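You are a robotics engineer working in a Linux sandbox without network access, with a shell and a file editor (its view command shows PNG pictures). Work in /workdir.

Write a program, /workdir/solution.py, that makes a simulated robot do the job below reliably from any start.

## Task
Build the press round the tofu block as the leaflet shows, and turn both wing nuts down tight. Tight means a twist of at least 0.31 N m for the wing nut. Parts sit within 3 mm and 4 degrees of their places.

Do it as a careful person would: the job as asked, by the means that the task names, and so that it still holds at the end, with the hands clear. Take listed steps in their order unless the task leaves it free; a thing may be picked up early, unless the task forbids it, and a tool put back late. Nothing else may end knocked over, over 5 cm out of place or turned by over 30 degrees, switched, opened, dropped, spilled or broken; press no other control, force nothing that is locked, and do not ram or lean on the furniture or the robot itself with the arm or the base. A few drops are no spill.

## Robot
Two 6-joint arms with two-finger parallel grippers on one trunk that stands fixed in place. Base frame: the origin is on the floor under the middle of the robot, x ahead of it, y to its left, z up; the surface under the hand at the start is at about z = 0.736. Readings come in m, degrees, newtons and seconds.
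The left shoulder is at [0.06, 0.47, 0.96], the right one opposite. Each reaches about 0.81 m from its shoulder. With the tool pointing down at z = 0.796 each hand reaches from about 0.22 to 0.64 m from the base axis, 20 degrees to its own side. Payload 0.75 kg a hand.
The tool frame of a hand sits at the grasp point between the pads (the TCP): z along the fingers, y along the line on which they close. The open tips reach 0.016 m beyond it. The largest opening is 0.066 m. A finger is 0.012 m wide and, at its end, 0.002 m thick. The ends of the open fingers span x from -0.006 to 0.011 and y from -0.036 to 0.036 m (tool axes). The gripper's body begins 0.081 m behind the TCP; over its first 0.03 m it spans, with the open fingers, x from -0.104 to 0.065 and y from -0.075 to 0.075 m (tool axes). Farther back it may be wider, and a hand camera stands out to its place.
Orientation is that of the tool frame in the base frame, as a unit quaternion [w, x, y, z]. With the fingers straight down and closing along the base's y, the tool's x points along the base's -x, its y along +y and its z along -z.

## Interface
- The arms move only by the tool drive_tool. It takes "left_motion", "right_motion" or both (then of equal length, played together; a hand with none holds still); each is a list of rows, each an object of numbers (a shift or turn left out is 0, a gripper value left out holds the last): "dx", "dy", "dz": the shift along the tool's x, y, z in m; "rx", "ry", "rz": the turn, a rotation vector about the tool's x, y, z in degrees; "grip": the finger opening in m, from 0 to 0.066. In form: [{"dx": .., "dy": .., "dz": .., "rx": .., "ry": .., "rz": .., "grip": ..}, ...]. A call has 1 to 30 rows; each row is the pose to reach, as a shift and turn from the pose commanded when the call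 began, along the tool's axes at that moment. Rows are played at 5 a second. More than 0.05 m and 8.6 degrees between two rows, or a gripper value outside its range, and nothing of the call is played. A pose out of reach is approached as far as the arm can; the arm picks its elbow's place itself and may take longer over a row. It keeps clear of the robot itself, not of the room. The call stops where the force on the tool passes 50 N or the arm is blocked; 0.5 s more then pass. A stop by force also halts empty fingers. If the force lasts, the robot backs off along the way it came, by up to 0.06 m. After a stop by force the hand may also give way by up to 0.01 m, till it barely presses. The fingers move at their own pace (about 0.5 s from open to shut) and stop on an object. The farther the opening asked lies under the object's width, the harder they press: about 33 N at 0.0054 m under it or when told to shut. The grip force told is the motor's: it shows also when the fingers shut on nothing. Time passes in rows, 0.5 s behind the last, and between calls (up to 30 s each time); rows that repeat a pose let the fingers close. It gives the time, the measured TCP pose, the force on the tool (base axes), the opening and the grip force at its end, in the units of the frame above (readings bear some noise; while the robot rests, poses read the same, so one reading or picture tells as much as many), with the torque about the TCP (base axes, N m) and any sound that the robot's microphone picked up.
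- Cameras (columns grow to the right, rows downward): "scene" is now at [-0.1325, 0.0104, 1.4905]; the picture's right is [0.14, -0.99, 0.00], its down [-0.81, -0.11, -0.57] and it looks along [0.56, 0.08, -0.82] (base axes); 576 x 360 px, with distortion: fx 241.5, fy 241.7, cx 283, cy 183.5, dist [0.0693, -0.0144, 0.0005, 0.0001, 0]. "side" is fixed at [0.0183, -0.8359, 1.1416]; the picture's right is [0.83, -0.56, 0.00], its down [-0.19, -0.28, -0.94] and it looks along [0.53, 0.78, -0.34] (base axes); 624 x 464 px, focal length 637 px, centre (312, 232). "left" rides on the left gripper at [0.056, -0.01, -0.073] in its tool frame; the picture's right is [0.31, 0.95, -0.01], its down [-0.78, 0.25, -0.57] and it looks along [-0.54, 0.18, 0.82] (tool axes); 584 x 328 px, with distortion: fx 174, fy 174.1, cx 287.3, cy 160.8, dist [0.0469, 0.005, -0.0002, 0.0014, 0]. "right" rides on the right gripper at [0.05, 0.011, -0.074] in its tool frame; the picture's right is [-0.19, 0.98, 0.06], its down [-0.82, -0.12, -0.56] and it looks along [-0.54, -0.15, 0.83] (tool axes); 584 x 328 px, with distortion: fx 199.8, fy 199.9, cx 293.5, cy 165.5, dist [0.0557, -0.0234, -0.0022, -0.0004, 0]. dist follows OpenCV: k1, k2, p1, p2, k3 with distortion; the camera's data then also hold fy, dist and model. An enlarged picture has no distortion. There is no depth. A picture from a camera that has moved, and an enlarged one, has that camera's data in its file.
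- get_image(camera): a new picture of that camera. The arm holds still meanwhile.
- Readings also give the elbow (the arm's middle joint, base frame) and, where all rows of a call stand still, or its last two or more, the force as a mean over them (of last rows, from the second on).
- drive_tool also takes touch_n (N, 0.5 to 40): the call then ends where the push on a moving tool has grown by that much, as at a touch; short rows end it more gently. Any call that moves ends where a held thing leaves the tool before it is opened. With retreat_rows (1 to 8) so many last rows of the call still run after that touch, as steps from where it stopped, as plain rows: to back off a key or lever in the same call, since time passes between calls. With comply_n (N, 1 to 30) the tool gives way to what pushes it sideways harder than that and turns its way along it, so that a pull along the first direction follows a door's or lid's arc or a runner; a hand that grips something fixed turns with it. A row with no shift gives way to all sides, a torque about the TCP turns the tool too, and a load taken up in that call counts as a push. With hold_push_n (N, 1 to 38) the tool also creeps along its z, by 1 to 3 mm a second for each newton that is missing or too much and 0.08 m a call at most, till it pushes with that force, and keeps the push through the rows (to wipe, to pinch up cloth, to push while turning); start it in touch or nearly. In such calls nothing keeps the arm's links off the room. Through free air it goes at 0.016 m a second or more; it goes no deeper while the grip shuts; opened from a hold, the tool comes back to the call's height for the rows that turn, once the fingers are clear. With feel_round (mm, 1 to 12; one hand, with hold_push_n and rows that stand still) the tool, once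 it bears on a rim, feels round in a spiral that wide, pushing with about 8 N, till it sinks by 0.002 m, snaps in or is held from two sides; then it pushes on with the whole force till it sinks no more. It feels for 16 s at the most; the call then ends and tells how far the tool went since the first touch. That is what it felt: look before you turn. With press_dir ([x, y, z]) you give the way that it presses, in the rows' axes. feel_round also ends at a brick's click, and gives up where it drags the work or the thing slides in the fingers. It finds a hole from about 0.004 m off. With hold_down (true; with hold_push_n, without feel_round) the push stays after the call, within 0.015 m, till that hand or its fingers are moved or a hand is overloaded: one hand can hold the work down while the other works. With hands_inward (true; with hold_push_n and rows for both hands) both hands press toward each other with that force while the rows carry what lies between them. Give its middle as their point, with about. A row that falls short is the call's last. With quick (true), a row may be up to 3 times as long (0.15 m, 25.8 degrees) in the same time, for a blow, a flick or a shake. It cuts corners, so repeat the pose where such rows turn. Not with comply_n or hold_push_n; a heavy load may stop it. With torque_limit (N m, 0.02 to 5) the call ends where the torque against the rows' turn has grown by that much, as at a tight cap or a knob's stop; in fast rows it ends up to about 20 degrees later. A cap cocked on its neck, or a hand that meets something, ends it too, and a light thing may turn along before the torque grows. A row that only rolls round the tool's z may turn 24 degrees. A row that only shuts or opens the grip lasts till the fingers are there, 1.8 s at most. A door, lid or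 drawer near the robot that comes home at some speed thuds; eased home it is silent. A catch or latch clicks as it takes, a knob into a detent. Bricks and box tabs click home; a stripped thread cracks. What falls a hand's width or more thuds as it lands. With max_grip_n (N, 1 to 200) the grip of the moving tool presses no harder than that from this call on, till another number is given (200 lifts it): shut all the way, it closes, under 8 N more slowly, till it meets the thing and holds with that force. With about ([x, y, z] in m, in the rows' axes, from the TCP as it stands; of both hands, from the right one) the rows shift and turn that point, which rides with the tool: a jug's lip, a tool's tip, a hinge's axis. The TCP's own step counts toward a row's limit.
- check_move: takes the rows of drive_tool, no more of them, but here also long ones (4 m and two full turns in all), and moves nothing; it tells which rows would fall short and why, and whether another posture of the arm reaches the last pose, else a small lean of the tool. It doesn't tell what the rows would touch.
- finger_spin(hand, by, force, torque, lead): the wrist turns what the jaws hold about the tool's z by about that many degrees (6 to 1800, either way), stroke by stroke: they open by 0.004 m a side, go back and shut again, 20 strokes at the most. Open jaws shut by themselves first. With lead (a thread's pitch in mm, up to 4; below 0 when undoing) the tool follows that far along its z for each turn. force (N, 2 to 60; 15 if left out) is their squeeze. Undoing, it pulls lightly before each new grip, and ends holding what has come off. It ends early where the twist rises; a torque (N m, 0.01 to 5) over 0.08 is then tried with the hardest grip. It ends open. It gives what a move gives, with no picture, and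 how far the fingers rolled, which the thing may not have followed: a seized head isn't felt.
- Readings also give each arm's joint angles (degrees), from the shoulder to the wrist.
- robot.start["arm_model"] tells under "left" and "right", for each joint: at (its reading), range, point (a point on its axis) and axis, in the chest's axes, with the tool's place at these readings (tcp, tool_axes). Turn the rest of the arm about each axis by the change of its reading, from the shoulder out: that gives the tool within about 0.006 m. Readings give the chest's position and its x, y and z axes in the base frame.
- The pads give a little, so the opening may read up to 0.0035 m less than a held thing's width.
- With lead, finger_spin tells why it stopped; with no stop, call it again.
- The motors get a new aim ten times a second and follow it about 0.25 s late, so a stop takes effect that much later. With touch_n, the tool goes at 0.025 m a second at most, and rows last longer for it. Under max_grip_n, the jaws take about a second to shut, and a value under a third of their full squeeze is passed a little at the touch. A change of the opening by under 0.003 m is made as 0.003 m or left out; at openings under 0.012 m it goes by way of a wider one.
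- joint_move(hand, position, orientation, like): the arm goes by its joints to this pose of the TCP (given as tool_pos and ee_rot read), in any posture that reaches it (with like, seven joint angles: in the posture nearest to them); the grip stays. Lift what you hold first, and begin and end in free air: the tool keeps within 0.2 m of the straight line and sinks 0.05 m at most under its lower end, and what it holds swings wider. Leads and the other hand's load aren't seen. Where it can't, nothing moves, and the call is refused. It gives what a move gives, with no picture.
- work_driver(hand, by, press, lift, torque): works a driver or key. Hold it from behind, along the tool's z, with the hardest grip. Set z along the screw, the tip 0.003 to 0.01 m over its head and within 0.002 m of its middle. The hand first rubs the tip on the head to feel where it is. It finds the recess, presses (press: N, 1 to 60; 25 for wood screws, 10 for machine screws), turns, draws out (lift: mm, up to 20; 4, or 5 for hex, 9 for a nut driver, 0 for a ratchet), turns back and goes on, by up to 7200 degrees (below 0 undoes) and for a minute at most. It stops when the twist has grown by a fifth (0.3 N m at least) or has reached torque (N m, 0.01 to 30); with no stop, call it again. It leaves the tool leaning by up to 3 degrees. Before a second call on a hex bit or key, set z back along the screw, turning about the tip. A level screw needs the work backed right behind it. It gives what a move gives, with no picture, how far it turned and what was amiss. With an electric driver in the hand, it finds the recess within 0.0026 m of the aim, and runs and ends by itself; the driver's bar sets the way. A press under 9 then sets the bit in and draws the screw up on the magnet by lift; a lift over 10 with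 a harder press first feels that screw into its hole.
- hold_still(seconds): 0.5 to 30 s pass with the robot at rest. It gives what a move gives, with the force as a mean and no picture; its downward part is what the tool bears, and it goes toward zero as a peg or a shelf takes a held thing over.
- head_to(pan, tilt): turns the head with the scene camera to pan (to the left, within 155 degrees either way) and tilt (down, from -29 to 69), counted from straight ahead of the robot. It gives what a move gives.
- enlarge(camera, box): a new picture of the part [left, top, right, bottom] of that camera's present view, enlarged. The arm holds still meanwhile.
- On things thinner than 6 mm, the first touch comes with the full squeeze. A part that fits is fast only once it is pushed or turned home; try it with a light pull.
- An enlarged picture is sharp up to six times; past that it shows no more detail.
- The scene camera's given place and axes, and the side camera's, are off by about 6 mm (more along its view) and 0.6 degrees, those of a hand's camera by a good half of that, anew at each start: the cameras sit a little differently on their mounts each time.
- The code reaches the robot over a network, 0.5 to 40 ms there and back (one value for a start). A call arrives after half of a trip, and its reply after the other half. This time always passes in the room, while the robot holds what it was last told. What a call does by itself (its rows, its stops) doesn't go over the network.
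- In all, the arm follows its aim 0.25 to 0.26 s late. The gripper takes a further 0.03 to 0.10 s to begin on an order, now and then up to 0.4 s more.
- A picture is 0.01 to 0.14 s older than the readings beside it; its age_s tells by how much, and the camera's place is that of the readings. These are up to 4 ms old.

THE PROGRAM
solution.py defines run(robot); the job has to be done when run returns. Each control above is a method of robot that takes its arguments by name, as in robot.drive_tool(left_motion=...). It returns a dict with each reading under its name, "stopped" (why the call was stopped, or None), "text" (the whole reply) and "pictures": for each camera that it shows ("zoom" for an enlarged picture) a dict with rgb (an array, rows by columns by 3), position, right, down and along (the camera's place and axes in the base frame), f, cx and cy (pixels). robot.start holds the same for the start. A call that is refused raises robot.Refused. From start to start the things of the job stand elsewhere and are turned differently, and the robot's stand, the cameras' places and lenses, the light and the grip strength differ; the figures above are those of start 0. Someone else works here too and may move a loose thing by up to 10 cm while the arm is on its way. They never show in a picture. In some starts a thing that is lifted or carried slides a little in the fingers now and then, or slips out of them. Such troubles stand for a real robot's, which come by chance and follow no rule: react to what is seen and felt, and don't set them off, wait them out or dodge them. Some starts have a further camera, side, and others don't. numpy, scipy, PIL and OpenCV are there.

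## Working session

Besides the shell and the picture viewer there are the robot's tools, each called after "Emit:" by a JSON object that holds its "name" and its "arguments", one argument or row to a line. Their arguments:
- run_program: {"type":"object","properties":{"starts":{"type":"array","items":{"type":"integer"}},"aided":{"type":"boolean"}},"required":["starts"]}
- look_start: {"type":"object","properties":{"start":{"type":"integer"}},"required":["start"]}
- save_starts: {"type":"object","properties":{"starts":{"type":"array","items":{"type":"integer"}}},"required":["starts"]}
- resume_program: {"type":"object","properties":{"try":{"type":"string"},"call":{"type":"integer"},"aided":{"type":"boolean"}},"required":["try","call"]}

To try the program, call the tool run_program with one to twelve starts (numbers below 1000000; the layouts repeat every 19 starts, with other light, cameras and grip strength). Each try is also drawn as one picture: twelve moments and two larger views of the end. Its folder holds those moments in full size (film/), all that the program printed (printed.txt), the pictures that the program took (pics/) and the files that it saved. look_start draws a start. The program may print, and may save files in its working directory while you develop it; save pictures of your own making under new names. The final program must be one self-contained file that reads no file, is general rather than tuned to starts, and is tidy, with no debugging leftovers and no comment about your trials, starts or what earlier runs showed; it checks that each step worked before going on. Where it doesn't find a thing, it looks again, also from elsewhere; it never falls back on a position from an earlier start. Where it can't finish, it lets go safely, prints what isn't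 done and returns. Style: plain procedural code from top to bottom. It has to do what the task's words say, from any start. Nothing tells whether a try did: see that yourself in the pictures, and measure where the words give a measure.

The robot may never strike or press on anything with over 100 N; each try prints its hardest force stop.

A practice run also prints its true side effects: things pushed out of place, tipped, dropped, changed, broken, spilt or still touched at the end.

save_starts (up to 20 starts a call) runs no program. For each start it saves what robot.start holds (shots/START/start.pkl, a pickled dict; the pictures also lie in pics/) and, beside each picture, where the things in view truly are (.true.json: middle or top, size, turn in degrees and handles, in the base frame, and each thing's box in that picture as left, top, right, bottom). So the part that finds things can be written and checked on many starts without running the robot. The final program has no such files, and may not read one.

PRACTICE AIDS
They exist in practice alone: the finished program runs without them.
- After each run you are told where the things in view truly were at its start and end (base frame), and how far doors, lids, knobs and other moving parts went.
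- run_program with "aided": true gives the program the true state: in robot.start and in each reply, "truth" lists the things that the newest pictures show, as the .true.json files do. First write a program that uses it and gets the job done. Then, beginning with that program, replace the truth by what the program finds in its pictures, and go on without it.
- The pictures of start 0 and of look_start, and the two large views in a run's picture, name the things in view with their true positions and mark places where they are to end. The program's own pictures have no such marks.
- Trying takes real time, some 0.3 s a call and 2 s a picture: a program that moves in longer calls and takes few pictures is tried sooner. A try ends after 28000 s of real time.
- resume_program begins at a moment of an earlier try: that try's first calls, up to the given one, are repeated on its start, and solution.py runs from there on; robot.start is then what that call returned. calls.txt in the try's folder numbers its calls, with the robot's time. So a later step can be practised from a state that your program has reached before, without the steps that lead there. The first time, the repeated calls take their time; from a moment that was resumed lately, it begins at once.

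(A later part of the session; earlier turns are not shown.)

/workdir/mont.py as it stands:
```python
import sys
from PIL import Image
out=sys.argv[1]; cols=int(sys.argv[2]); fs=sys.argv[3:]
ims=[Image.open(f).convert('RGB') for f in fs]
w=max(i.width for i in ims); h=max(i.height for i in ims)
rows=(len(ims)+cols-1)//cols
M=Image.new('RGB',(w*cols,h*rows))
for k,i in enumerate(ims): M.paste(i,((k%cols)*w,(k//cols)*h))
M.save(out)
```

```bash
cd /workdir && cat src/b_shapes.py
```

```text
# ---------------------------------------------------------------- shapes
# A shape is drawn in mm, with x along its length and its origin under its middle. It has lines (edges that can be
# seen) and solids (convex pieces that hide things and can be bumped into).

PLAIN, WOOD, WHITE, GREEN, BLACK, ANY = range(6)
DIM = dict(base_l=244, base_w=136, base_z0=4, base_h=22, base_r=2.0, bed_l=120, bed_w=56, bed_h=2, rod_x=103, rod_r=3.8,
           rod_h=138, side_l=170, end_l=106, thick=12, notch=13.5, notch_in=18, board_r=0.7, low=20, high=40, depth=10.3,
           tofu_l=114, tofu_w=50, tofu_h=40, tofu_r=2.5, plate_l=119, plate_w=55, plate_h=12, ridge_l=72, ridge_w=24, ridge_h=34, plate_r=1.5,
           bar_l=244, bar_w=28, bar_h=18, bar_r=0.8, bar_hole=4.8, collar_r=10.8, collar_h=10, collar_hole=4.7, collar_e=0.8, hub_r=8.25, hub_h=10, hub_hole=4.2, hub_e=0.5,
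           wing_t=3.7, wing_x0=7.6, wing_z0=1.4, wing_x1=11.5, wing_x2=20.9, wing_z1=10.6, wing_z2=19.6, wing_x3=13, wing_z3=19.8, wing_z4=11, hex_r=7.5, hex_h=6)


def new_shape():
    return dict(lines=[], solids=[])


def add_line(shape, a, b, face1, face2, radius, paint, trust=1.0):
    """A straight edge between two faces, rounded with that radius."""
    a, b, face1, face2 = (np.array(v, float) for v in (a, b, face1, face2))
    size = length(b - a)
    along = (b - a) / size
    gap = min(radius + 0.7, size / 2)
    steps = np.linspace(gap, size - gap, max(1, int(size - 2 * gap)))
    core = a + steps[:, None] * along - radius * (face1 + face2) / max(1 + face1 @ face2, 0.2)
    shape["lines"].append((core, along, face1, face2, radius, paint, trust))


def add_solid(shape, corners, paint, radius=0.0):
    corners = np.array(corners, float)
    planes = np.unique(np.round(ConvexHull(corners).equations, 5), axis=0)
    shape["solids"].append(dict(corners=corners, planes=planes, paint=paint, skin=0.2 + 0.35 * radius))


def box_corners(low, high):
    return [(x, y, z) for x in (low[0], high[0]) for y in (low[1], high[1]) for z in (low[2], high[2])]


def add_outline(shape, outline, width, radius, paint, trust=1.0):
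    """The edges of an anticlockwise outline in x and z that is drawn out along y."""
    corners = np.array([(x, 0, z) for x, z in outline], float)
    ways = unit(np.roll(corners, -1, 0) - corners)
    faces = np.cross(Y, ways)
    for i, a in enumerate(corners):
        b = corners[(i + 1) % len(corners)]
        for side in (Y, -Y):
            add_line(shape, a + side * width / 2, b + side * width / 2, faces[i], side, radius, paint, trust)
        if faces[i - 1] @ ways[i] < 0:
            add_line(shape, a - Y * width / 2, a + Y * width / 2, faces[i - 1], faces[i], radius, paint, trust)


def add_block(shape, long, wide, foot, top, radius, paint, trust=1.0):
    half = long / 2
    add_outline(shape, [(-half, foot), (half, foot), (half, top), (-half, top)], wide, radius, paint, trust)
    add_solid(shape, box_corners((-half, -wide / 2, foot), (half, wide / 2, top)), paint, radius)


def ring_ways(count):
    angles = np.arange(count) * 2 * np.pi / count
    return np.stack([np.cos(angles), np.sin(angles), 0 * angles], 1)


def add_circle(shape, centre, size, face, outward, radius, paint, trust=1.0):
    ways = ring_ways(int(8 * size))
    core = np.array(centre) + ways * size - radius * (face + outward * ways)
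    for part in np.array_split(np.arange(len(ways)), 6):
        shape["lines"].append((core[part], np.cross(Z, ways[part]), face, outward * ways[part], radius, paint, trust))


def add_round(shape, x, size, foot, top, paint, trust=1.0):
    """An upright cylinder with its two flanks."""
    steps = np.linspace(foot + 1.5, top - 1.5, int(top - foot - 2))
    for along in (Z, -Z):
        shape["lines"].append((X * x + steps[:, None] * Z, along, 0 * Z, 0 * Z, size, paint, trust))
    add_solid(shape, [X * x + way * size + Z * z for way in ring_ways(12) for z in (foot, top)], paint, 1.0)


def finished(shape, scale):
    """The shape in metres, with its lines as arrays of samples."""
    size = scale * MM
    lines = shape["lines"]
    result = {}
    for column, name in enumerate(("core", "along", "face1", "face2")):
        result[name] = np.concatenate([np.broadcast_to(line[column], line[0].shape) for line in lines])
    for column, name in enumerate(("radius", "paint", "trust"), 4):
        result[name] = np.concatenate([np.full(len(line[0]), line[column]) for line in lines])
    result["line"] = np.concatenate([np.full(len(line[0]), i) for i, line in enumerate(lines)])
    result["step"] = np.concatenate([np.arange(len(line[0])) - len(line[0]) // 2 for line in lines])
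    result["core"] = result["core"] * size
    result["radius"] = result["radius"] * size
    result["solids"] = scaled_solids(shape["solids"], size)
    return result


def scaled_solids(solids, size):
    result = []
    for solid in solids:
        corners = solid["corners"] * size
        middle = corners.mean(0)
        result.append(dict(corners=corners, planes=solid["planes"] * [1, 1, 1, size], paint=solid["paint"],
                           skin=solid["skin"] * size, middle=middle, span=np.linalg.norm(corners - middle, axis=1).max()))
    return result


def board_shape(long, high, below, above):
    D = DIM
    shape = new_shape()
    half, t = long / 2, D["thick"] / 2
    inner, outer = half - D["notch_in"] - D["notch"] / 2, half - D["notch_in"] + D["notch"] / 2

    def rim(notched):
        notch = [(-outer, 0), (-outer, D["depth"]), (-inner, D["depth"]), (-inner, 0)] if notched else []
        return [(-half, 0)] + notch + [(-x, z) for x, z in notch[::-1]] + [(half, 0)]

    add_outline(shape, rim(below) + [(-x, high - z) for x, z in rim(above)], 2 * t, D["board_r"], WOOD)
    add_solid(shape, box_corners((-half, -t, D["depth"] * below), (half, t, high - D["depth"] * above)), WOOD)
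    for low, top in ((-half, -outer), (-inner, inner), (outer, half)):
        add_solid(shape, box_corners((low, -t, 0), (top, t, high)), WOOD, D["board_r"])
    return shape


def part_shapes(scale):
    D = DIM
    shapes = {name: new_shape() for name in ("base", "tofu", "plate", "bar", "collar", "nut")}
    shapes["narrow side"] = board_shape(D["side_l"], D["low"], False, True)
    shapes["wide end"] = board_shape(D["end_l"], D["high"], True, True)
    shapes["wide side"] = board_shape(D["side_l"], D["high"], True, True)
    shapes["narrow end"] = board_shape(D["end_l"], D["low"], True, False)
    add_block(shapes["base"], D["base_l"], D["base_w"], D["base_z0"], D["base_h"], D["base_r"], WOOD)
    add_block(shapes["base"], D["bed_l"], D["bed_w"], D["base_h"], D["base_h"] + D["bed_h"], 0.3, WOOD, 0.5)
    add_block(shapes["tofu"], D["tofu_l"], D["tofu_w"], 0, D["tofu_h"], D["tofu_r"], WHITE)
    add_block(shapes["plate"], D["plate_l"], D["plate_w"], 0, D["plate_h"], D["plate_r"], WOOD)
    add_block(shapes["plate"], D["ridge_l"], D["ridge_w"], D["plate_h"], D["ridge_h"], D["plate_r"], WOOD)
    add_block(shapes["bar"], D["bar_l"], D["bar_w"], 0, D["bar_h"], D["bar_r"], WOOD)
    for side in (-1, 1):
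        x = side * D["rod_x"]
        add_round(shapes["base"], x, D["rod_r"], D["base_h"] + D["hex_h"], D["rod_h"], ANY)
        add_circle(shapes["base"], (x, 0, D["rod_h"]), D["rod_r"], Z, 1, 1.0, ANY, 0.5)
        add_solid(shapes["base"], [X * x + way * D["hex_r"] + Z * z for way in ring_ways(8) for z in (D["base_h"], D["base_h"] + D["hex_h"])], ANY)
        add_circle(shapes["bar"], (x, 0, D["bar_h"]), D["bar_hole"], Z, -1, 0.0, WOOD, 0.5)
        wing = [(D["wing_x0"], D["wing_z0"]), (D["wing_x1"], D["wing_z0"]), (D["wing_x2"], D["wing_z1"]), (D["wing_x2"], D["wing_z2"]), (D["wing_x3"], D["wing_z3"]), (D["wing_x0"], D["wing_z4"])]
        wing = [(side * x, z) for x, z in wing][::side]
        add_outline(shapes["nut"], wing, D["wing_t"], 0.3, WOOD)
        add_solid(shapes["nut"], [(x, y * D["wing_t"] / 2, z) for x, z in wing for y in (-1, 1)], WOOD)
    for name, key in (("collar", "collar"), ("nut", "hub")):
        paint = GREEN if name == "collar" else WOOD
        add_round(shapes[name], 0, D[key + "_r"], 0, D[key + "_h"], paint)
        add_circle(shapes[name], Z * D[key + "_h"], D[key + "_r"], Z, 1, D[key + "_e"], paint)
        add_circle(shapes[name], Z * 0, D[key + "_r"], -Z, 1, D[key + "_e"], paint)
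        add_circle(shapes[name], Z * D[key + "_h"], D[key + "_hole"], Z, -1, 0.0, paint, 0.4)
    return {name: finished(shape, scale) for name, shape in shapes.items()}


DIM.update(tip_z=16, tip_x0=-2.3, tip_x1=7.7, tip_y0=0, tip_y1=1.6, up_x0=-14.4, up_x1=14.2, up_y0=3.4, up_y1=16.6, rail_z0=-74, rail_z1=-101, rail_x=20, rail_y=75)


def finger_corners(side, opening):
    D = DIM
    return [np.array([(x, side * (opening / 2 + y), z) for x, y in ((x0, y0), (x1, y0), (x1, y1), (x0, y1))])
            for x0, x1, y0, y1, z in ((D["tip_x0"], D["tip_x1"], D["tip_y0"], D["tip_y1"], D["tip_z"]), (D["up_x0"], D["up_x1"], D["up_y0"], D["up_y1"], -17), (-28, 28, 5, 27, -40),
                                      (-27, 27, 6, 27, -50), (-20, 20, 6, 27, -72))]


def gripper_shape(opening, lens):
    """The gripper in its tool frame; lens is the place of its camera. Only the fingers' ends have lines."""
    D = DIM
    shape = new_shape()
    for side in (-1, 1):
        levels = finger_corners(side, opening / MM)
        tip, upper = levels[:2]
        inside = np.mean(levels[:2], (0, 1))
        faces = unit(np.cross(np.roll(tip, -1, 0) - tip, upper - tip))
        faces *= np.sign(((tip - inside) * faces).sum(1))[:, None]
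        for i in range(4):
            add_line(shape, tip[i], upper[i], faces[i - 1], faces[i], 0.1, BLACK)
            add_line(shape, tip[i - 1], tip[i], faces[i - 1], Z, 0.1, BLACK)
        add_solid(shape, np.concatenate(levels[:2]), BLACK)
        add_solid(shape, np.concatenate(levels[1:]), BLACK)
    add_solid(shape, box_corners((-D["rail_x"], -D["rail_y"], D["rail_z1"]), (D["rail_x"], D["rail_y"], D["rail_z0"])), BLACK)
    add_solid(shape, [(x * a, y * b, z) for x, y in ((21, 75), (37, 20)) for a in (-1, 1) for b in (-1, 1) for z in (-101, -96)], BLACK)
    add_solid(shape, box_corners((-42, -16, -175), (20, 16, -101)), BLACK)
    add_solid(shape, [(x, y, z) for y in (-22, 22) for x, z in ((-42, -135), (-42, -116), (-104, -92), (-118, -116), (-76, -140))], BLACK)
    add_solid(shape, box_corners(lens / MM - (10, 15, 24), lens / MM + (20, 15, 6)), BLACK)
    return finished(shape, 1.0)
```

```bash
cd /workdir && cat src/c_vision.py && cat src/d_kinematics.py
```

```text
# ---------------------------------------------------------------- pictures

def camera_pose(picture):
    axes = np.stack([picture["right"], picture["down"], picture["along"]], 1)
    pose = shift(picture["position"])
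    pose[:3, :3] = Rotation.from_matrix(axes).as_matrix()
    return pose


def project(view, points):
    local = carry_points(inverse(view["pose"]), points)
    depth = local[..., 2]
    return local[..., :2] / np.maximum(depth, 1e-4)[..., None] * view["f"] + view["centre"], depth


def pixel_rays(view, pixels):
    flat = (pixels - view["centre"]) / view["f"]
    return np.concatenate([flat, np.ones_like(flat[..., :1])], -1) @ view["pose"][:3, :3].T


def on_level(view, pixels, height):
    rays = pixel_rays(view, pixels)
    eye = view["pose"][:3, 3]
    return eye + rays * (height - eye[2]) / np.minimum(rays[..., 2:], -1e-3)


def table_grey(picture, table):
    """The colour that the bare table has in this camera."""
    rgb = cv2.blur(picture["rgb"].astype(np.float32), (3, 3))[::2, ::2]
    view = dict(pose=camera_pose(picture), f=picture["f"], centre=np.array([picture["cx"], picture["cy"]]))
    rows, columns = np.indices(rgb.shape[:2]) * 2.0
    spots = on_level(view, np.stack([columns, rows], -1), table)
    colours = rgb[(abs(spots[..., 0] - 0.48) < 0.22) & (abs(spots[..., 1]) < 0.5)] + 1
    colours = colours[colours.sum(1) > 0.6 * np.percentile(colours.sum(1), 70)]
    tints = np.log(colours[:, 0] / colours[:, 2])
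    return np.median(colours[tints < np.percentile(tints, 20) + 0.12], 0)


def make_view(picture, grey, pose):
    """A picture without distortion and colour cast, with maps of how well each pixel suits each paint."""
    rgb = picture["rgb"].astype(np.float32)
    f, cx, cy = picture["f"], picture["cx"], picture["cy"]
    height, width = rgb.shape[:2]
    valid = np.ones((height, width), np.uint8)
    if np.any(picture.get("dist", 0)):
        lens = np.array([[f, 0, cx], [0, picture["fy"], cy], [0, 0, 1.0]])
        ideal = np.array([[f, 0, cx], [0, f, cy], [0, 0, 1.0]])
        maps = cv2.initUndistortRectifyMap(lens, np.array(picture["dist"], float), None, ideal, (width, height), 5)
        rgb = cv2.remap(rgb, *maps, cv2.INTER_CUBIC, borderMode=cv2.BORDER_REPLICATE).clip(0)
        valid = cv2.remap(valid, *maps, cv2.INTER_NEAREST)
    valid = cv2.erode(valid, np.ones((7, 7), np.uint8), borderValue=0)
    rgb = rgb / grey.astype(np.float32)
    red, green, blue = cv2.split(rgb)
    light = 0.3 * red + 0.55 * green + 0.15 * blue
    tones = cv2.merge([light, 0.7 * (red - blue), 1.2 * (green - (red + blue) / 2)])
    red, green, blue = cv2.split(cv2.GaussianBlur(rgb, (0, 0), 0.8))
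    warmth = (red - blue) / (red + 0.05)
    wood = ramp(warmth, 0.2, 0.33)
    white = ramp(warmth, 0.04, 0.1) * ramp(warmth, 0.42, 0.3) * ramp(red, 0.7, 1.1)
    leaf = ramp((green - red) / (green + 0.08), 0.1, 0.25) * ramp((green - blue) / (green + 0.08), -0.03, 0.04)
    plain = 1 - np.maximum(np.maximum(wood, leaf), 0.6 * white)
    paints = np.stack([plain, wood, white, leaf, ramp(red, 0.95, 0.6) * (1 - wood), np.full_like(red, 0.8)], -1)
    return dict(pose=pose, f=f, centre=np.array([cx, cy]) - 0.5, tones=tones, paints=paints, valid=valid > 0,
                rgb=picture["rgb"])


def in_picture(view, pixels, depth):
    height, width = view["valid"].shape
    columns = np.clip(pixels[..., 0], 0, width - 1).astype(int)
    rows = np.clip(pixels[..., 1], 0, height - 1).astype(int)
    return view["valid"][rows, columns] & (depth > 0.02)


def read_at(image, pixels):
    spots = pixels.reshape(len(pixels), -1, 2).astype(np.float32)
    values = cv2.remap(image, spots, None, cv2.INTER_LINEAR, borderMode=cv2.BORDER_REPLICATE)
    return values.reshape(pixels.shape[:-1] + image.shape[2:])


# ---------------------------------------------------------------- fitting shapes to edges

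def first_hits(eye, points, bodies):
    """Where the rays from eye through points first meet a body (1 is at the point), and the paint there."""
    reach = np.full(len(points), np.inf)
    paint = np.full(len(points), PLAIN)
    ways = unit(points - eye)
    for body in bodies:
        axes = body["pose"][:3, :3]
        start = (eye - body["pose"][:3, 3]) @ axes
        for solid in body["shape"]["solids"]:
            to_middle = axes @ (solid["middle"] - start)
            grown = body.get("margin", 0) - solid["skin"]
            span = solid["span"] + 2 * body.get("margin", 0)
            near = np.flatnonzero(to_middle @ to_middle - (ways @ to_middle) ** 2 < span ** 2)
            if not len(near):
                continue
            outside = solid["planes"][:, :3] @ start + solid["planes"][:, 3] - grown
            rate = (points[near] - eye) @ (axes @ solid["planes"][:, :3].T)
            crossing = -outside / np.where(abs(rate) < 1e-12, 1e-12, rate)
            enter = np.where(rate < 0, crossing, 0).max(1)
            leave = np.where(rate >= 0, crossing, np.inf).min(1)
            hit = (enter < leave) & (enter < reach[near]) & (enter > 0)
            reach[near[hit]] = enter[hit]
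            paint[near[hit]] = solid["paint"]
    return reach, paint


def visible_samples(view, bodies, others, spacing):
    """Points on those edges of the bodies that the view shows, about so many pixels apart."""
    eye = view["pose"][:3, 3]
    found = []
    for number, body in enumerate(bodies):
        shape = body["shape"]
        sight = unit(shape["core"] - carry_points(inverse(body["pose"]), eye))
        facing1, facing2 = -(sight * shape["face1"]).sum(1), -(sight * shape["face2"]).sum(1)
        bisector = shape["face1"] + shape["face2"]
        flank = ~bisector.any(1)
        across = np.cross(shape["along"], sight)
        slant = np.linalg.norm(across, axis=1)
        across = unit(across) * np.where((across * bisector).sum(1) < 0, -1, 1)[:, None]
        crease = np.minimum(facing1, facing2) > 0.02
        local = shape["core"] + shape["radius"][:, None] * np.where(crease[:, None], unit(bisector), across)
        points = carry_points(body["pose"], local)
        pixels, depth = project(view, points)
        density = view["f"] / np.maximum(depth, 0.02) * MM
        stride = np.clip(np.round(spacing / (density * slant + 1e-6)), 1, 14).astype(int)
        keep = (flank | (np.maximum(facing1, facing2) > 0.02)) & (slant > 0.25) & (shape["step"] % stride == 0)
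        keep = np.flatnonzero(keep & in_picture(view, pixels, depth))
        way, out = (project(view, carry_points(body["pose"], local[keep] + 1e-5 * v[keep]))[0] - pixels[keep]
                    for v in (shape["along"], across))
        normal = unit(way)[:, ::-1] * [1, -1]
        normal *= np.where((normal * out).sum(1) < 0, -1, 1)[:, None]
        found.append(dict(body=np.full(len(keep), number), local=local[keep], point=points[keep], pixel=pixels[keep],
                          normal=normal, density=density[keep], crease=crease[keep], paint=shape["paint"][keep],
                          trust=shape["trust"][keep], line=shape["line"][keep] + 1000 * number,
                          out=across[keep] @ body["pose"][:3, :3].T))
    samples = {name: np.concatenate([one[name] for one in found]) for name in found[0]}
    count = len(samples["point"])
    beside = samples["point"] + samples["out"] * (2.5 * MM / samples["density"])[:, None]
    reach, paint = first_hits(eye, np.concatenate([samples["point"], beside]), bodies + others)
    distance = np.linalg.norm(samples["point"] - eye, axis=1)
    samples["behind"] = np.where(samples["crease"], samples["paint"], paint[count:])
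    clear = (1 - reach[:count]) * distance < 0.5 * MM
    return {name: values[clear] for name, values in samples.items()}


def edge_candidates(view, samples, reach):
    """For each sample the offsets of the likeliest edges along its normal, and how good they look."""
    step = 0.5 if reach.max() < 12 else 1.0
    half = int((reach.max() + 4) / step)
    offsets = np.arange(-half, half + 1) * step
    normal = samples["normal"][:, None]
    spots = samples["pixel"][:, None] + offsets[:, None] * normal
    tones = sum(read_at(view["tones"], spots + k * normal[..., ::-1] * [1, -1]) for k in (-1.5, 0, 1.5)) / 3
    slope = gaussian_filter1d(tones, 0.8 / step, axis=1, order=1) / step
    strength = np.linalg.norm(slope, axis=2)
    contrast = 3 * strength / (tones[..., 0] + 0.3)
    paints = read_at(view["paints"], spots)
    rows = np.arange(len(spots))
    inside = np.roll(paints[rows, :, samples["paint"]], int(2 / step), 1)
    outside = np.roll(paints[rows, :, samples["behind"]], -int(3 / step), 1)
    quality = contrast ** 2 / (contrast ** 2 + 0.1 ** 2) * (0.15 + 0.85 * inside) * (0.3 + 0.7 * outside)
    before, after = np.roll(strength, 1, 1), np.roll(strength, -1, 1)
    quality *= (strength > before) & (strength >= after) & (abs(offsets) <= reach[:, None])
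    places = offsets + step * 0.5 * (before - after) / np.minimum(before + after - 2 * strength, -1e-9)
    best = np.argsort(-quality, 1)[:, :3 if step < 1 else 5]
    quality = np.take_along_axis(quality, best, 1)
    return np.where(quality > 0, np.take_along_axis(places, best, 1), 0), quality


def freedom(members, about, spread, axes=np.eye(3)):
    """Bodies and views that may move together. spread: the likely shifts and turns along axes, or a covariance."""
    spread = np.array(spread, float)
    if spread.ndim == 2:
        basis = np.linalg.cholesky(spread + 1e-12 * np.eye(6))
    else:
        basis = (np.kron(np.eye(2), axes) * spread)[:, spread > 0]
    return dict(members=members, about=np.array(about), basis=basis, amount=np.zeros(basis.shape[1]))


def sliding(body, far, angle):
    return freedom([body], body["pose"][:3, 3], [far, far, 0, 0, 0, angle])


def among(thing, things):
    return any(thing is other for other in things)


def sample_rates(view, bodies, samples, freedoms):
    """How far each sample moves along its normal, in pixels, with each way in which things may move."""
    local = carry_points(inverse(view["pose"]), samples["point"])
    normal = samples["normal"]
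    pull = np.c_[normal, -(normal * local[:, :2]).sum(1) / local[:, 2]] * (view["f"] / local[:, 2:])
    pull = pull @ view["pose"][:3, :3].T
    blocks = []
    for free in freedoms:
        moves = np.array([among(body, free["members"]) for body in bodies], float) - among(view, free["members"])
        rates = np.c_[pull, np.cross(samples["point"] - free["about"], pull)] @ free["basis"]
        blocks.append(rates * moves[samples["body"], None])
    return np.concatenate(blocks, 1)


def match_edges(rates, places, quality, weight, amount, starts, blurs):
    """Improves several guesses at once while the pull of the edges is narrowed; gives the best and its doubt."""
    rates, places, quality = (v.astype(np.float32) for v in (rates, places, quality))
    size = len(amount)
    steps = starts
    for blur in blurs:
        misses = places - (steps.astype(np.float32) @ rates.T)[..., None]
        likely = quality * np.exp(-0.5 * np.minimum((misses / blur) ** 2, 40))
        total = likely.sum(2)
        pull = weight * np.minimum(total, 1) * total / (total + 0.1) / (1 + 0.3 * blur ** 2)
        miss = (likely * misses).sum(2) / (total + 1e-9)
        stiffness = (rates.T * pull[:, None]) @ rates + np.eye(size)
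        steps = steps + np.linalg.solve(stiffness, ((pull * miss) @ rates - steps - amount)[..., None])[..., 0]
    scores = likely.max(2) @ np.sqrt(weight) - 0.5 * ((steps + amount) ** 2).sum(1)
    return steps[np.argmax(scores)], np.linalg.inv(stiffness[np.argmax(scores)])


def fit(views, bodies, freedoms, others=(), rounds=3):
    """Moves what is free till the bodies' edges lie on the pictures' edges. others only hide things.

    Each body gets "seen" (its samples in sight) and "match" (the share of them that found their edge); each freedom
    gets "doubt", the covariance that is left.
    """
    random = np.random.default_rng(0)
    size = sum(len(free["amount"]) for free in freedoms)
    doubt = np.eye(size)
    for body in bodies:
        body.update(seen=0, match=0.0)
    for view in views:
        view["match"] = 0.0
    for free in freedoms:
        free["doubt"] = free["basis"] @ free["basis"].T
    for lap in range(rounds):
        columns = []
        for number, view in enumerate(views):
            samples = visible_samples(view, bodies, list(others) + view.get("hiding", []), 9 if lap == 0 else 6)
            if len(samples["body"]) < 3:
                continue
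            rates = sample_rates(view, bodies, samples, freedoms)
            spread = np.sqrt(((rates @ doubt) * rates).sum(1))
            places, quality = edge_candidates(view, samples, np.minimum(3 * spread + (5 if lap == 1 else 3), 70))
            _, line, counts = np.unique(samples["line"], return_inverse=True, return_counts=True)
            bias = 0.15 ** 2 + (np.where(samples["crease"], 0.2, 0.1) * samples["density"]) ** 2
            weight = samples["trust"] * np.where(samples["crease"], 0.4, 1) / (0.3 ** 2 + counts[line] * bias)
            columns.append((rates, places, quality, weight, spread, samples["body"], np.full(len(weight), number),
                            samples["trust"] * np.where(samples["behind"] == samples["paint"], 0.3, 1)))
            view["last"] = (samples, places, quality)
        if not columns:
            return
        rates, places, quality, weight, spread, owner, source, worth = (np.concatenate(c) for c in zip(*columns))
        amount = np.concatenate([free["amount"] for free in freedoms])
        starts = np.zeros((1, size))
        blurs = [2.0, 1.4, 1.0, 0.8, 0.8] if lap < rounds - 1 else [1.0, 0.8, 0.8, 0.8]
        wide = np.percentile(spread, 85)
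        if lap == 0 and wide > 1.5:
            blur = float(np.clip(0.3 * wide, 2, 7))
            some = random.permutation(len(weight))[:300]
            guesses = random.normal(size=(3000 if wide > 5 else 400, size))
            guesses *= random.uniform(0.2, 1.3, (len(guesses), 1))
            misses = ((places[some] - (guesses @ rates[some].T)[..., None]) / blur).astype(np.float32)
            scores = (quality[some].astype(np.float32) / (1 + misses ** 2)).max(2) @ np.sqrt(weight[some])
            starts = np.r_[starts, guesses[np.argsort(-scores)[:24 if wide > 5 else 8]]]
            blurs = np.geomspace(blur * 1.2, 1.2, 9)
        step, doubt = match_edges(rates, places, quality, weight, amount, starts, blurs)
        first = 0
        for free in freedoms:
            own = slice(first, first + len(free["amount"]))
            first = own.stop
            motion = twist(free["basis"] @ step[own], free["about"])
            free["amount"] = free["amount"] + step[own]
            free["doubt"] = free["basis"] @ doubt[own, own] @ free["basis"].T
            free["about"] = carry_points(motion, free["about"])
            for member in free["members"]:
                member["pose"] = motion @ member["pose"]
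    hits = ramp((quality * np.exp(-0.5 * ((places - (rates @ step)[:, None]) / 1.3) ** 2)).max(1), 0.05, 0.4)
    for number, body in enumerate(bodies):
        own = owner == number
        body.update(seen=int(own.sum()), match=float(hits[own] @ worth[own] / (worth[own].sum() + 1e-9)))
    for number, view in enumerate(views):
        own = source == number
        view["match"] = float(hits[own] @ worth[own] / (worth[own].sum() + 1e-9))


# ---------------------------------------------------------------- the arm's kinematics
# Joints, in radians and with the same sense on both sides: waist, shoulder, elbow, forearm roll, wrist, hand roll.

UPPER_ARM, UPPER_ARM_LEAN, FOREARM, HAND = 0.30585, 11.22 * DEG, 0.3, 0.2
LOWEST = np.array([-170, -95, 2, -170, -100, -172]) * DEG
HIGHEST = np.array([170, 68.5, 160, 170, 122, 172]) * DEG


def solve_joints(arm, poses):
    """The joints that give these tool poses, and by how much the wrist's reach is exceeded."""
    axes = poses[..., :3, :3]
    wrist = poses[..., :3, 3] - HAND * axes[..., 2] - arm["shoulder"]
    span = np.linalg.norm(wrist, axis=-1)
    waist = np.arctan2(wrist[..., 1], wrist[..., 0])
    bend = np.arccos(np.clip((span ** 2 - UPPER_ARM ** 2 - FOREARM ** 2) / (2 * UPPER_ARM * FOREARM), -1, 1))
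    upper = np.arccos(wrist[..., 2] / span) - np.arctan2(FOREARM * np.sin(bend), UPPER_ARM + FOREARM * np.cos(bend))
    forearm = Rotation.from_euler("ZY", np.stack([waist, upper + bend], -1)).as_matrix()
    rest = np.swapaxes(forearm, -1, -2) @ axes
    joints = [waist, upper - UPPER_ARM_LEAN, bend + UPPER_ARM_LEAN, np.arctan2(rest[..., 1, 2], rest[..., 0, 2]),
              np.arccos(np.clip(rest[..., 2, 2], -1, 1)), np.arctan2(rest[..., 2, 1], -rest[..., 2, 0])]
    return np.stack(joints, -1), span - UPPER_ARM - FOREARM


def arm_frames(arm, joints):
    """The tool's pose, and a point on each joint's axis with that axis."""
    links = (0 * Z, 0 * Z, UPPER_ARM * (np.sin(UPPER_ARM_LEAN) * X + np.cos(UPPER_ARM_LEAN) * Z), FOREARM * Z, 0 * Z, 0 * Z)
    pose = shift(arm["shoulder"])
    points, axes = [], []
    for link, axis, angle in zip(links, (Z, Y, Y, Z, Y, Z), joints):
        pose = pose @ shift(link) @ turn(axis * angle)
        points.append(pose[:3, 3])
        axes.append(pose[:3, :3] @ axis)
    return pose @ shift(HAND * Z), np.array(points), np.array(axes)


def joint_effects(arm, joints):
    """How the tool shifts and turns with each joint."""
    pose, points, axes = arm_frames(arm, joints)
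    return np.c_[np.cross(axes, pose[:3, 3] - points), axes].T
```

```bash
cd /workdir && cat dev.py devlog.py t2.py && cat t10.py && cat solution.py | tail -40
```

```text
import pickle, numpy as np, json, glob, os
from PIL import Image
def loadlog(run):
    out=[]
    with open(f'{run}/log.pkl','rb') as f:
        while True:
            try: out.append(pickle.load(f))
            except EOFError: break
    return out
def loadpic(path):
    p=json.load(open(path.replace('.png','.json')))
    p={k:(np.array(v) if isinstance(v,list) else v) for k,v in p.items()}
    p['rgb']=np.array(Image.open(path).convert('RGB')); return p
import cv2
def loadsrc(*names):
    G={}
    exec(compile(''.join(open(f).read() for f in sorted(glob.glob('/workdir/src/*.py')) if not names or os.path.basename(f)[0] in names),'SRC','exec'),G)
    return G
NAME={'press base':'base','tofu block':'tofu','narrow side board':'narrow side','wide side board':'wide side','narrow end board':'narrow end','wide end board':'wide end','pressing plate':'plate','cross bar':'bar','press collar':'collar','wing nut':'nut'}
def overlay(G,view,bodies,others=(),up=2,crop=None):
    im=cv2.resize(view['rgb'],None,fx=up,fy=up,interpolation=cv2.INTER_CUBIC)
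    s=G['visible_samples'](view,list(bodies),list(others)+view.get('hiding',[]),4)
    for p,c in zip(s['pixel'],s['crease']):
        q=((p+0.5)*up-0.5).round().astype(int)
        im[max(q[1],0):q[1]+1+(up>1),max(q[0],0):q[0]+1+(up>1)]=(0,255,255) if c else (255,0,255)
    return im
def montage(ims,cols,path):
    h=max(i.shape[0] for i in ims); w=max(i.shape[1] for i in ims)
    M=np.zeros((h*((len(ims)+cols-1)//cols),w*cols,3),np.uint8)
    for k,i in enumerate(ims): M[(k//cols)*h:(k//cols)*h+i.shape[0],(k%cols)*w:(k%cols)*w+i.shape[1]]=i
    Image.fromarray(M).save(path)
import pickle, time
class Log:
    def __init__(s, robot):
        s.robot=robot; s.start=robot.start; s.Refused=robot.Refused
        s.f=open('log.pkl','wb'); s.rec('start',{},robot.start)
    def rec(s,name,kw,r):
        r=dict(r); r['pictures']={k:{a:b for a,b in v.items() if a!='rgb'} for k,v in r.get('pictures',{}).items()}
        pickle.dump((name,kw,r),s.f); s.f.flush()
    def __getattr__(s,name):
        def f(**kw):
            r=getattr(s.robot,name)(**kw); s.rec(name,kw,r); return r
        return f
from dev import *
G=loadsrc('a','b','c'); globals().update(G)
def toolpose(r,h):
    T=shift(r[h+'_tool_pos']); q=r[h+'_ee_rot']; T[:3,:3]=Rotation.from_quat(q[1:]+q[:1]).as_matrix(); return T
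def pics(run):
    L=loadlog(run); fs=[f for f in sorted(glob.glob(run+'/pics/*.png')) if '/000_' not in f]; out=[]; last=None
    for i,(n,kw,r) in enumerate(L):
        if 'left_tool_pos' in r: last=r
        if n in('get_image','enlarge'): out.append((kw['camera'],n,fs[len(out)],last,i))
    return L,out
if __name__=='__main__':
    L,P=pics('runs/004_start0'); ims=[]
    lens=np.array([.05,.011,-.074])
    for cam,n,f,r,i in P[:12]:
        p=loadpic(f); v=make_view(p,np.array([90,90,90.]),camera_pose(p))
        g=dict(shape=gripper_shape(r['right_width'],lens),pose=toolpose(r,'right'))
        if cam=='side':
            g['pose']=g['pose']
            im=v['rgb'].copy()
            for s in g['shape']['solids']:
                px=project(v,carry_points(g['pose'],s['corners']))[0]
                cv2.polylines(im,[cv2.convexHull(px.astype(np.int32))],True,(255,0,255),1)
            ims.append(im)
    montage([ims[1],ims[3],ims[4],ims[5]],2,'/tmp/m.png')
from t2 import *
globals().update(loadsrc('a','b','c','d'))
from scipy.optimize import minimize
np.set_printoptions(suppress=True,linewidth=200)
OUT=pickle.load(open('/tmp/cal.pkl','rb'))
def skew(v): return np.cross(np.eye(3),v)
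def feats(arm,T):
    q=solve_joints(arm,T)[0]; J=joint_effects(arm,q); P,pts,ax=arm_frames(arm,q); R=T[:3,:3]; p=T[:3,3]; O=np.zeros((3,3))
    F={}
    F['wt']=np.r_[np.eye(3),O]*MM; F['wr']=np.r_[-skew(p-[.5,0,.75]),np.eye(3)]*DEG*.1; F['rr']=np.r_[O,np.eye(3)]*DEG; F['sc']=np.r_[p-[.5,0,.75],0,0,0][:,None]*.001
    F['tt']=np.r_[R,O]*MM; F['tr']=np.r_[O,R]*DEG
    for j in range(6): F['o%d'%j]=J[:,j:j+1]*DEG; F['g%d'%j]=J[:,j:j+1]*[np.sin(q[j]),np.cos(q[j])]*DEG
    F['h2']=np.concatenate([J*np.sin(2*q),J*np.cos(2*q)],1)*DEG*.3
    com=carry_points(T,[-.02,0,-.11]); tq=np.cross(com-pts,-Z); tq=(tq*ax).sum(1)
    F['c12']=J[:,1:3]*tq[1:3]*DEG; F['c35']=J[:,3:]*tq[3:]*10*DEG; F['b35']=J[:,3:]*np.tanh(tq[3:]/.005)*DEG*.3
    return F
DATA=[]
for h,D in OUT:
    arm=dict(shoulder=np.array([.06,.47 if h=='left' else -.47,.96]))
    Fs=[feats(arm,d[0]) for d in D]; keys=list(Fs[0])
    from scipy.linalg import block_diag
    K=[np.concatenate([F[k] for F in Fs]) for k in keys]
    DATA.append(([k@k.T for k in K],np.concatenate([d[1] for d in D]),block_diag(*[d[2] for d in D]),len(D)))
def cov(x,Ks,N,n): return sum(np.exp(2*a)*k for a,k in zip(x,Ks))+np.exp(2*x[-3])*N+np.diag(np.tile(np.r_[[np.exp(x[-2])*MM]*3,[np.exp(x[-1])*.1*DEG]*3]**2,n))
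def nll(x):
    t=0.05*(x@x)
    for Ks,y,N,n in DATA:
        C=cov(x,Ks,N,n); t+=.5*y@np.linalg.solve(C,y)+.5*np.linalg.slogdet(C)[1]
    return t
r=minimize(nll,np.zeros(len(keys)+3)-.5,method='L-BFGS-B',options=dict(maxiter=60,eps=1e-4))
print({k:round(float(np.exp(a)),2) for k,a in zip(keys+['N','wp','wr_'],r.x)})
for Ks,y,N,n in DATA:
    Ci=np.linalg.inv(cov(r.x,Ks,N,n)); a=Ci@y
    E=np.array([np.linalg.solve(Ci[6*i:6*i+6,6*i:6*i+6],a[6*i:6*i+6]) for i in range(n)])/np.r_[[MM]*3,[DEG]*3]
    print(n,E.std(0).round(2),(y.reshape(-1,6).std(0)/np.r_[[MM]*3,[DEG]*3]).round(2))
    return np.c_[np.cross(axes, pose[:3, 3] - points), axes].T


import pickle, time
class Log:
    def __init__(s, robot):
        s.robot=robot; s.start=robot.start; s.Refused=robot.Refused
        s.f=open('log.pkl','wb'); s.rec('start',{},robot.start)
    def rec(s,name,kw,r):
        r=dict(r); r['pictures']={k:{a:b for a,b in v.items() if a!='rgb'} for k,v in r.get('pictures',{}).items()}
        pickle.dump((name,kw,r),s.f); s.f.flush()
    def __getattr__(s,name):
        def f(**kw):
            r=getattr(s.robot,name)(**kw); s.rec(name,kw,r); return r
        return f
def toolpose(r,h):
    T=shift(r[h+'_tool_pos']); q=r[h+'_ee_rot']; T[:3,:3]=Rotation.from_quat(q[1:]+q[:1]).as_matrix(); return T
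def down(p,yaw,tilt=0,bearing=0):
    return shift(p)@turn(np.array([np.sin(bearing),-np.cos(bearing),0])*tilt*DEG)@turn(Z*yaw*DEG)@turn(Y*np.pi)
def box(p,P,zoom):
    d=np.array(P)-p['position']; z=d@p['along']
    u=p['cx']+p['f']*(d@p['right'])/z; v=p['cy']+p['f']*(d@p['down'])/z
    h,w=p['rgb'].shape[:2]
    u=np.clip(u,w/zoom/2,w-w/zoom/2); v=np.clip(v,h/zoom/2,h-h/zoom/2)
    return [int(u-w/zoom/2),int(v-h/zoom/2),int(u+w/zoom/2),int(v+h/zoom/2)]
def run(robot):
    robot=Log(robot)
    def jm(h,T):
        q=Rotation.from_matrix(T[:3,:3]).as_quat()
        return robot.joint_move(hand=h,position=list(T[:3,3]),orientation=[q[3],q[0],q[1],q[2]])
    def row(C,T):
        d=inverse(C)@T; return dict(zip(('dx','dy','dz','rx','ry','rz'),np.r_[d[:3,3],turn_vector(d)/DEG].tolist()))

    jm('left',down([.22,.66,1.05],0)); jm('right',down([.22,-.66,1.05],0))
    robot.head_to(pan=0,tilt=50)
    sc=robot.get_image(camera='scene')['pictures']['scene']
    v=dict(pose=camera_pose(sc),f=sc['f'],centre=np.array([sc['cx'],sc['cy']]))
    for y0,y1 in((-.6,.6),(-.6,0),(-.3,.3),(0,.6)):
        px=project(v,np.array([(x,y,.74) for x in(.27,.84) for y in(y0,y1)]))[0]
        robot.enlarge(camera='scene',box=[int(a) for a in np.r_[px.min(0),px.max(0)]])
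```

```bash
cd /workdir && ls runs runs/009_start21 runs/009_start21/pics shots/0 shots/0/pics && cat shots/0/pics/000_scene.true.json | head -60 && python mont.py /tmp/m.png 2 runs/009_start21/pics/00[6-9]*.png
```

```text
runs:
002_start0
003_start0
004_start0
005_start0
006_start0
007_start1
007_start3
008_start3
009_start21
009_start24
009_start4
009_start8

runs/009_start21:
calls.txt
film
film.png
log.pkl
pics
printed.txt
solution.py

runs/009_start21/pics:
000_left.json
000_left.png
000_right.json
000_right.png
000_scene.json
000_scene.png
000_side.json
000_side.png
005_scene.json
005_scene.png
006_zoom.json
006_zoom.png
007_zoom.json
007_zoom.png
008_zoom.json
008_zoom.png
009_zoom.json
009_zoom.png

shots/0:
pics
start.pkl

shots/0/pics:
000_left.json
000_left.png
000_left.true.json
000_right.json
000_right.png
000_right.true.json
000_scene.json
000_scene.png
000_scene.true.json
000_side.json
000_side.png
000_side.true.json
{"time_s": 0.0, "things": [{"name": "press base", "centre": [0.459, -0.061, 0.808], "size": [0.252, 0.14, 0.142], "yaw": -88.0, "tilt": 0, "foot_top_z": [0.736, 0.879], "box": [289, 143, 361, 188]}, {"name": "tofu block", "centre": [0.627, -0.06, 0.761], "size": [0.118, 0.052, 0.041], "yaw": 99.0, "tilt": 0, "foot_top_z": [0.74, 0.782], "box": [311, 129, 341, 145]}, {"name": "narrow side board", "centre": [0.411, 0.181, 0.747], "size": [0.175, 0.012, 0.021], "yaw": -97.0, "tilt": 0, "foot_top_z": [0.736, 0.757], "box": [238, 166, 282, 181]}, {"name": "narrow side board", "centre": [0.48, 0.214, 0.747], "size": [0.175, 0.012, 0.021], "yaw": -110.0, "tilt": 0, "foot_top_z": [0.736, 0.757], "box": [236, 149, 275, 169]}, {"name": "wide end board", "centre": [0.433, -0.247, 0.757], "size": [0.109, 0.012, 0.041], "yaw": 7.0, "tilt": 0, "foot_top_z":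 [0.736, 0.778], "box": [368, 164, 381, 195]}, {"name": "wide end board", "centre": [0.39, -0.29, 0.757], "size": [0.109, 0.012, 0.041], "yaw": -25.0, "tilt": 0, "foot_top_z": [0.736, 0.778], "box": [378, 176, 397, 205]}, {"name": "wide side board", "centre": [0.57, 0.168, 0.757], "size": [0.175, 0.012, 0.041], "yaw": -94.0, "tilt": 0, "foot_top_z": [0.736, 0.778], "box": [250, 136, 291, 150]}, {"name": "wide side board", "centre": [0.616, 0.169, 0.757], "size": [0.175, 0.012, 0.041], "yaw": -90.0, "tilt": 0, "foot_top_z": [0.736, 0.778], "box": [254, 128, 292, 141]}, {"name": "narrow end board", "centre": [0.426, -0.342, 0.747], "size": [0.109, 0.012, 0.021], "yaw": 5.0, "tilt": 0, "foot_top_z": [0.736, 0.757], "box": [394, 172, 406, 200]}, {"name": "narrow end board", "centre": [0.474, -0.399, 0.747], "size": [0.109, 0.012, 0.021], "yaw": -6.0, "tilt": 0, "foot_top_z": [0.736, 0.757], "box": [411, 163, 418, 190]}, {"name": "pressing plate", "centre": [0.624, -0.236, 0.754], "size": [0.123, 0.057, 0.035], "yaw": -63.0, "tilt": 0, "foot_top_z": [0.736, 0.771], "box": [350, 136, 384, 153]}, {"name": "cross bar", "centre": [0.69, 0.232, 0.746], "size": [0.252, 0.029, 0.019], "yaw": -107.0, "tilt": 0, "foot_top_z": [0.736, 0.755], "box": [235, 119, 279, 131]}, {"name": "press collar", "centre": [0.517, 0.362, 0.742], "size": [0.021, 0.021, 0.01], "yaw": -59.0, "tilt": 0, "foot_top_z": [0.736, 0.747], "box": [219, 147, 225, 152]}, {"name": "press collar", "centre": [0.544, 0.313, 0.742], "size": [0.021, 0.021, 0.01], "yaw": -84.0, "tilt": 0, "foot_top_z": [0.736, 0.747], "box": [233, 144, 238, 149]}, {"name": "wing nut", "centre": [0.487, -0.465, 0.747], "size": [0.043, 0.016, 0.021], "yaw": -88.0, "tilt": 0, "foot_top_z": [0.736, 0.757], "box": [427, 173, 440, 179]}, {"name":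 "wing nut", "centre": [0.627, -0.422, 0.747], "size": [0.043, 0.016, 0.021], "yaw": -55.0, "tilt": 0, "foot_top_z": [0.736, 0.757], "box": [410, 144, 420, 150]}]}
```

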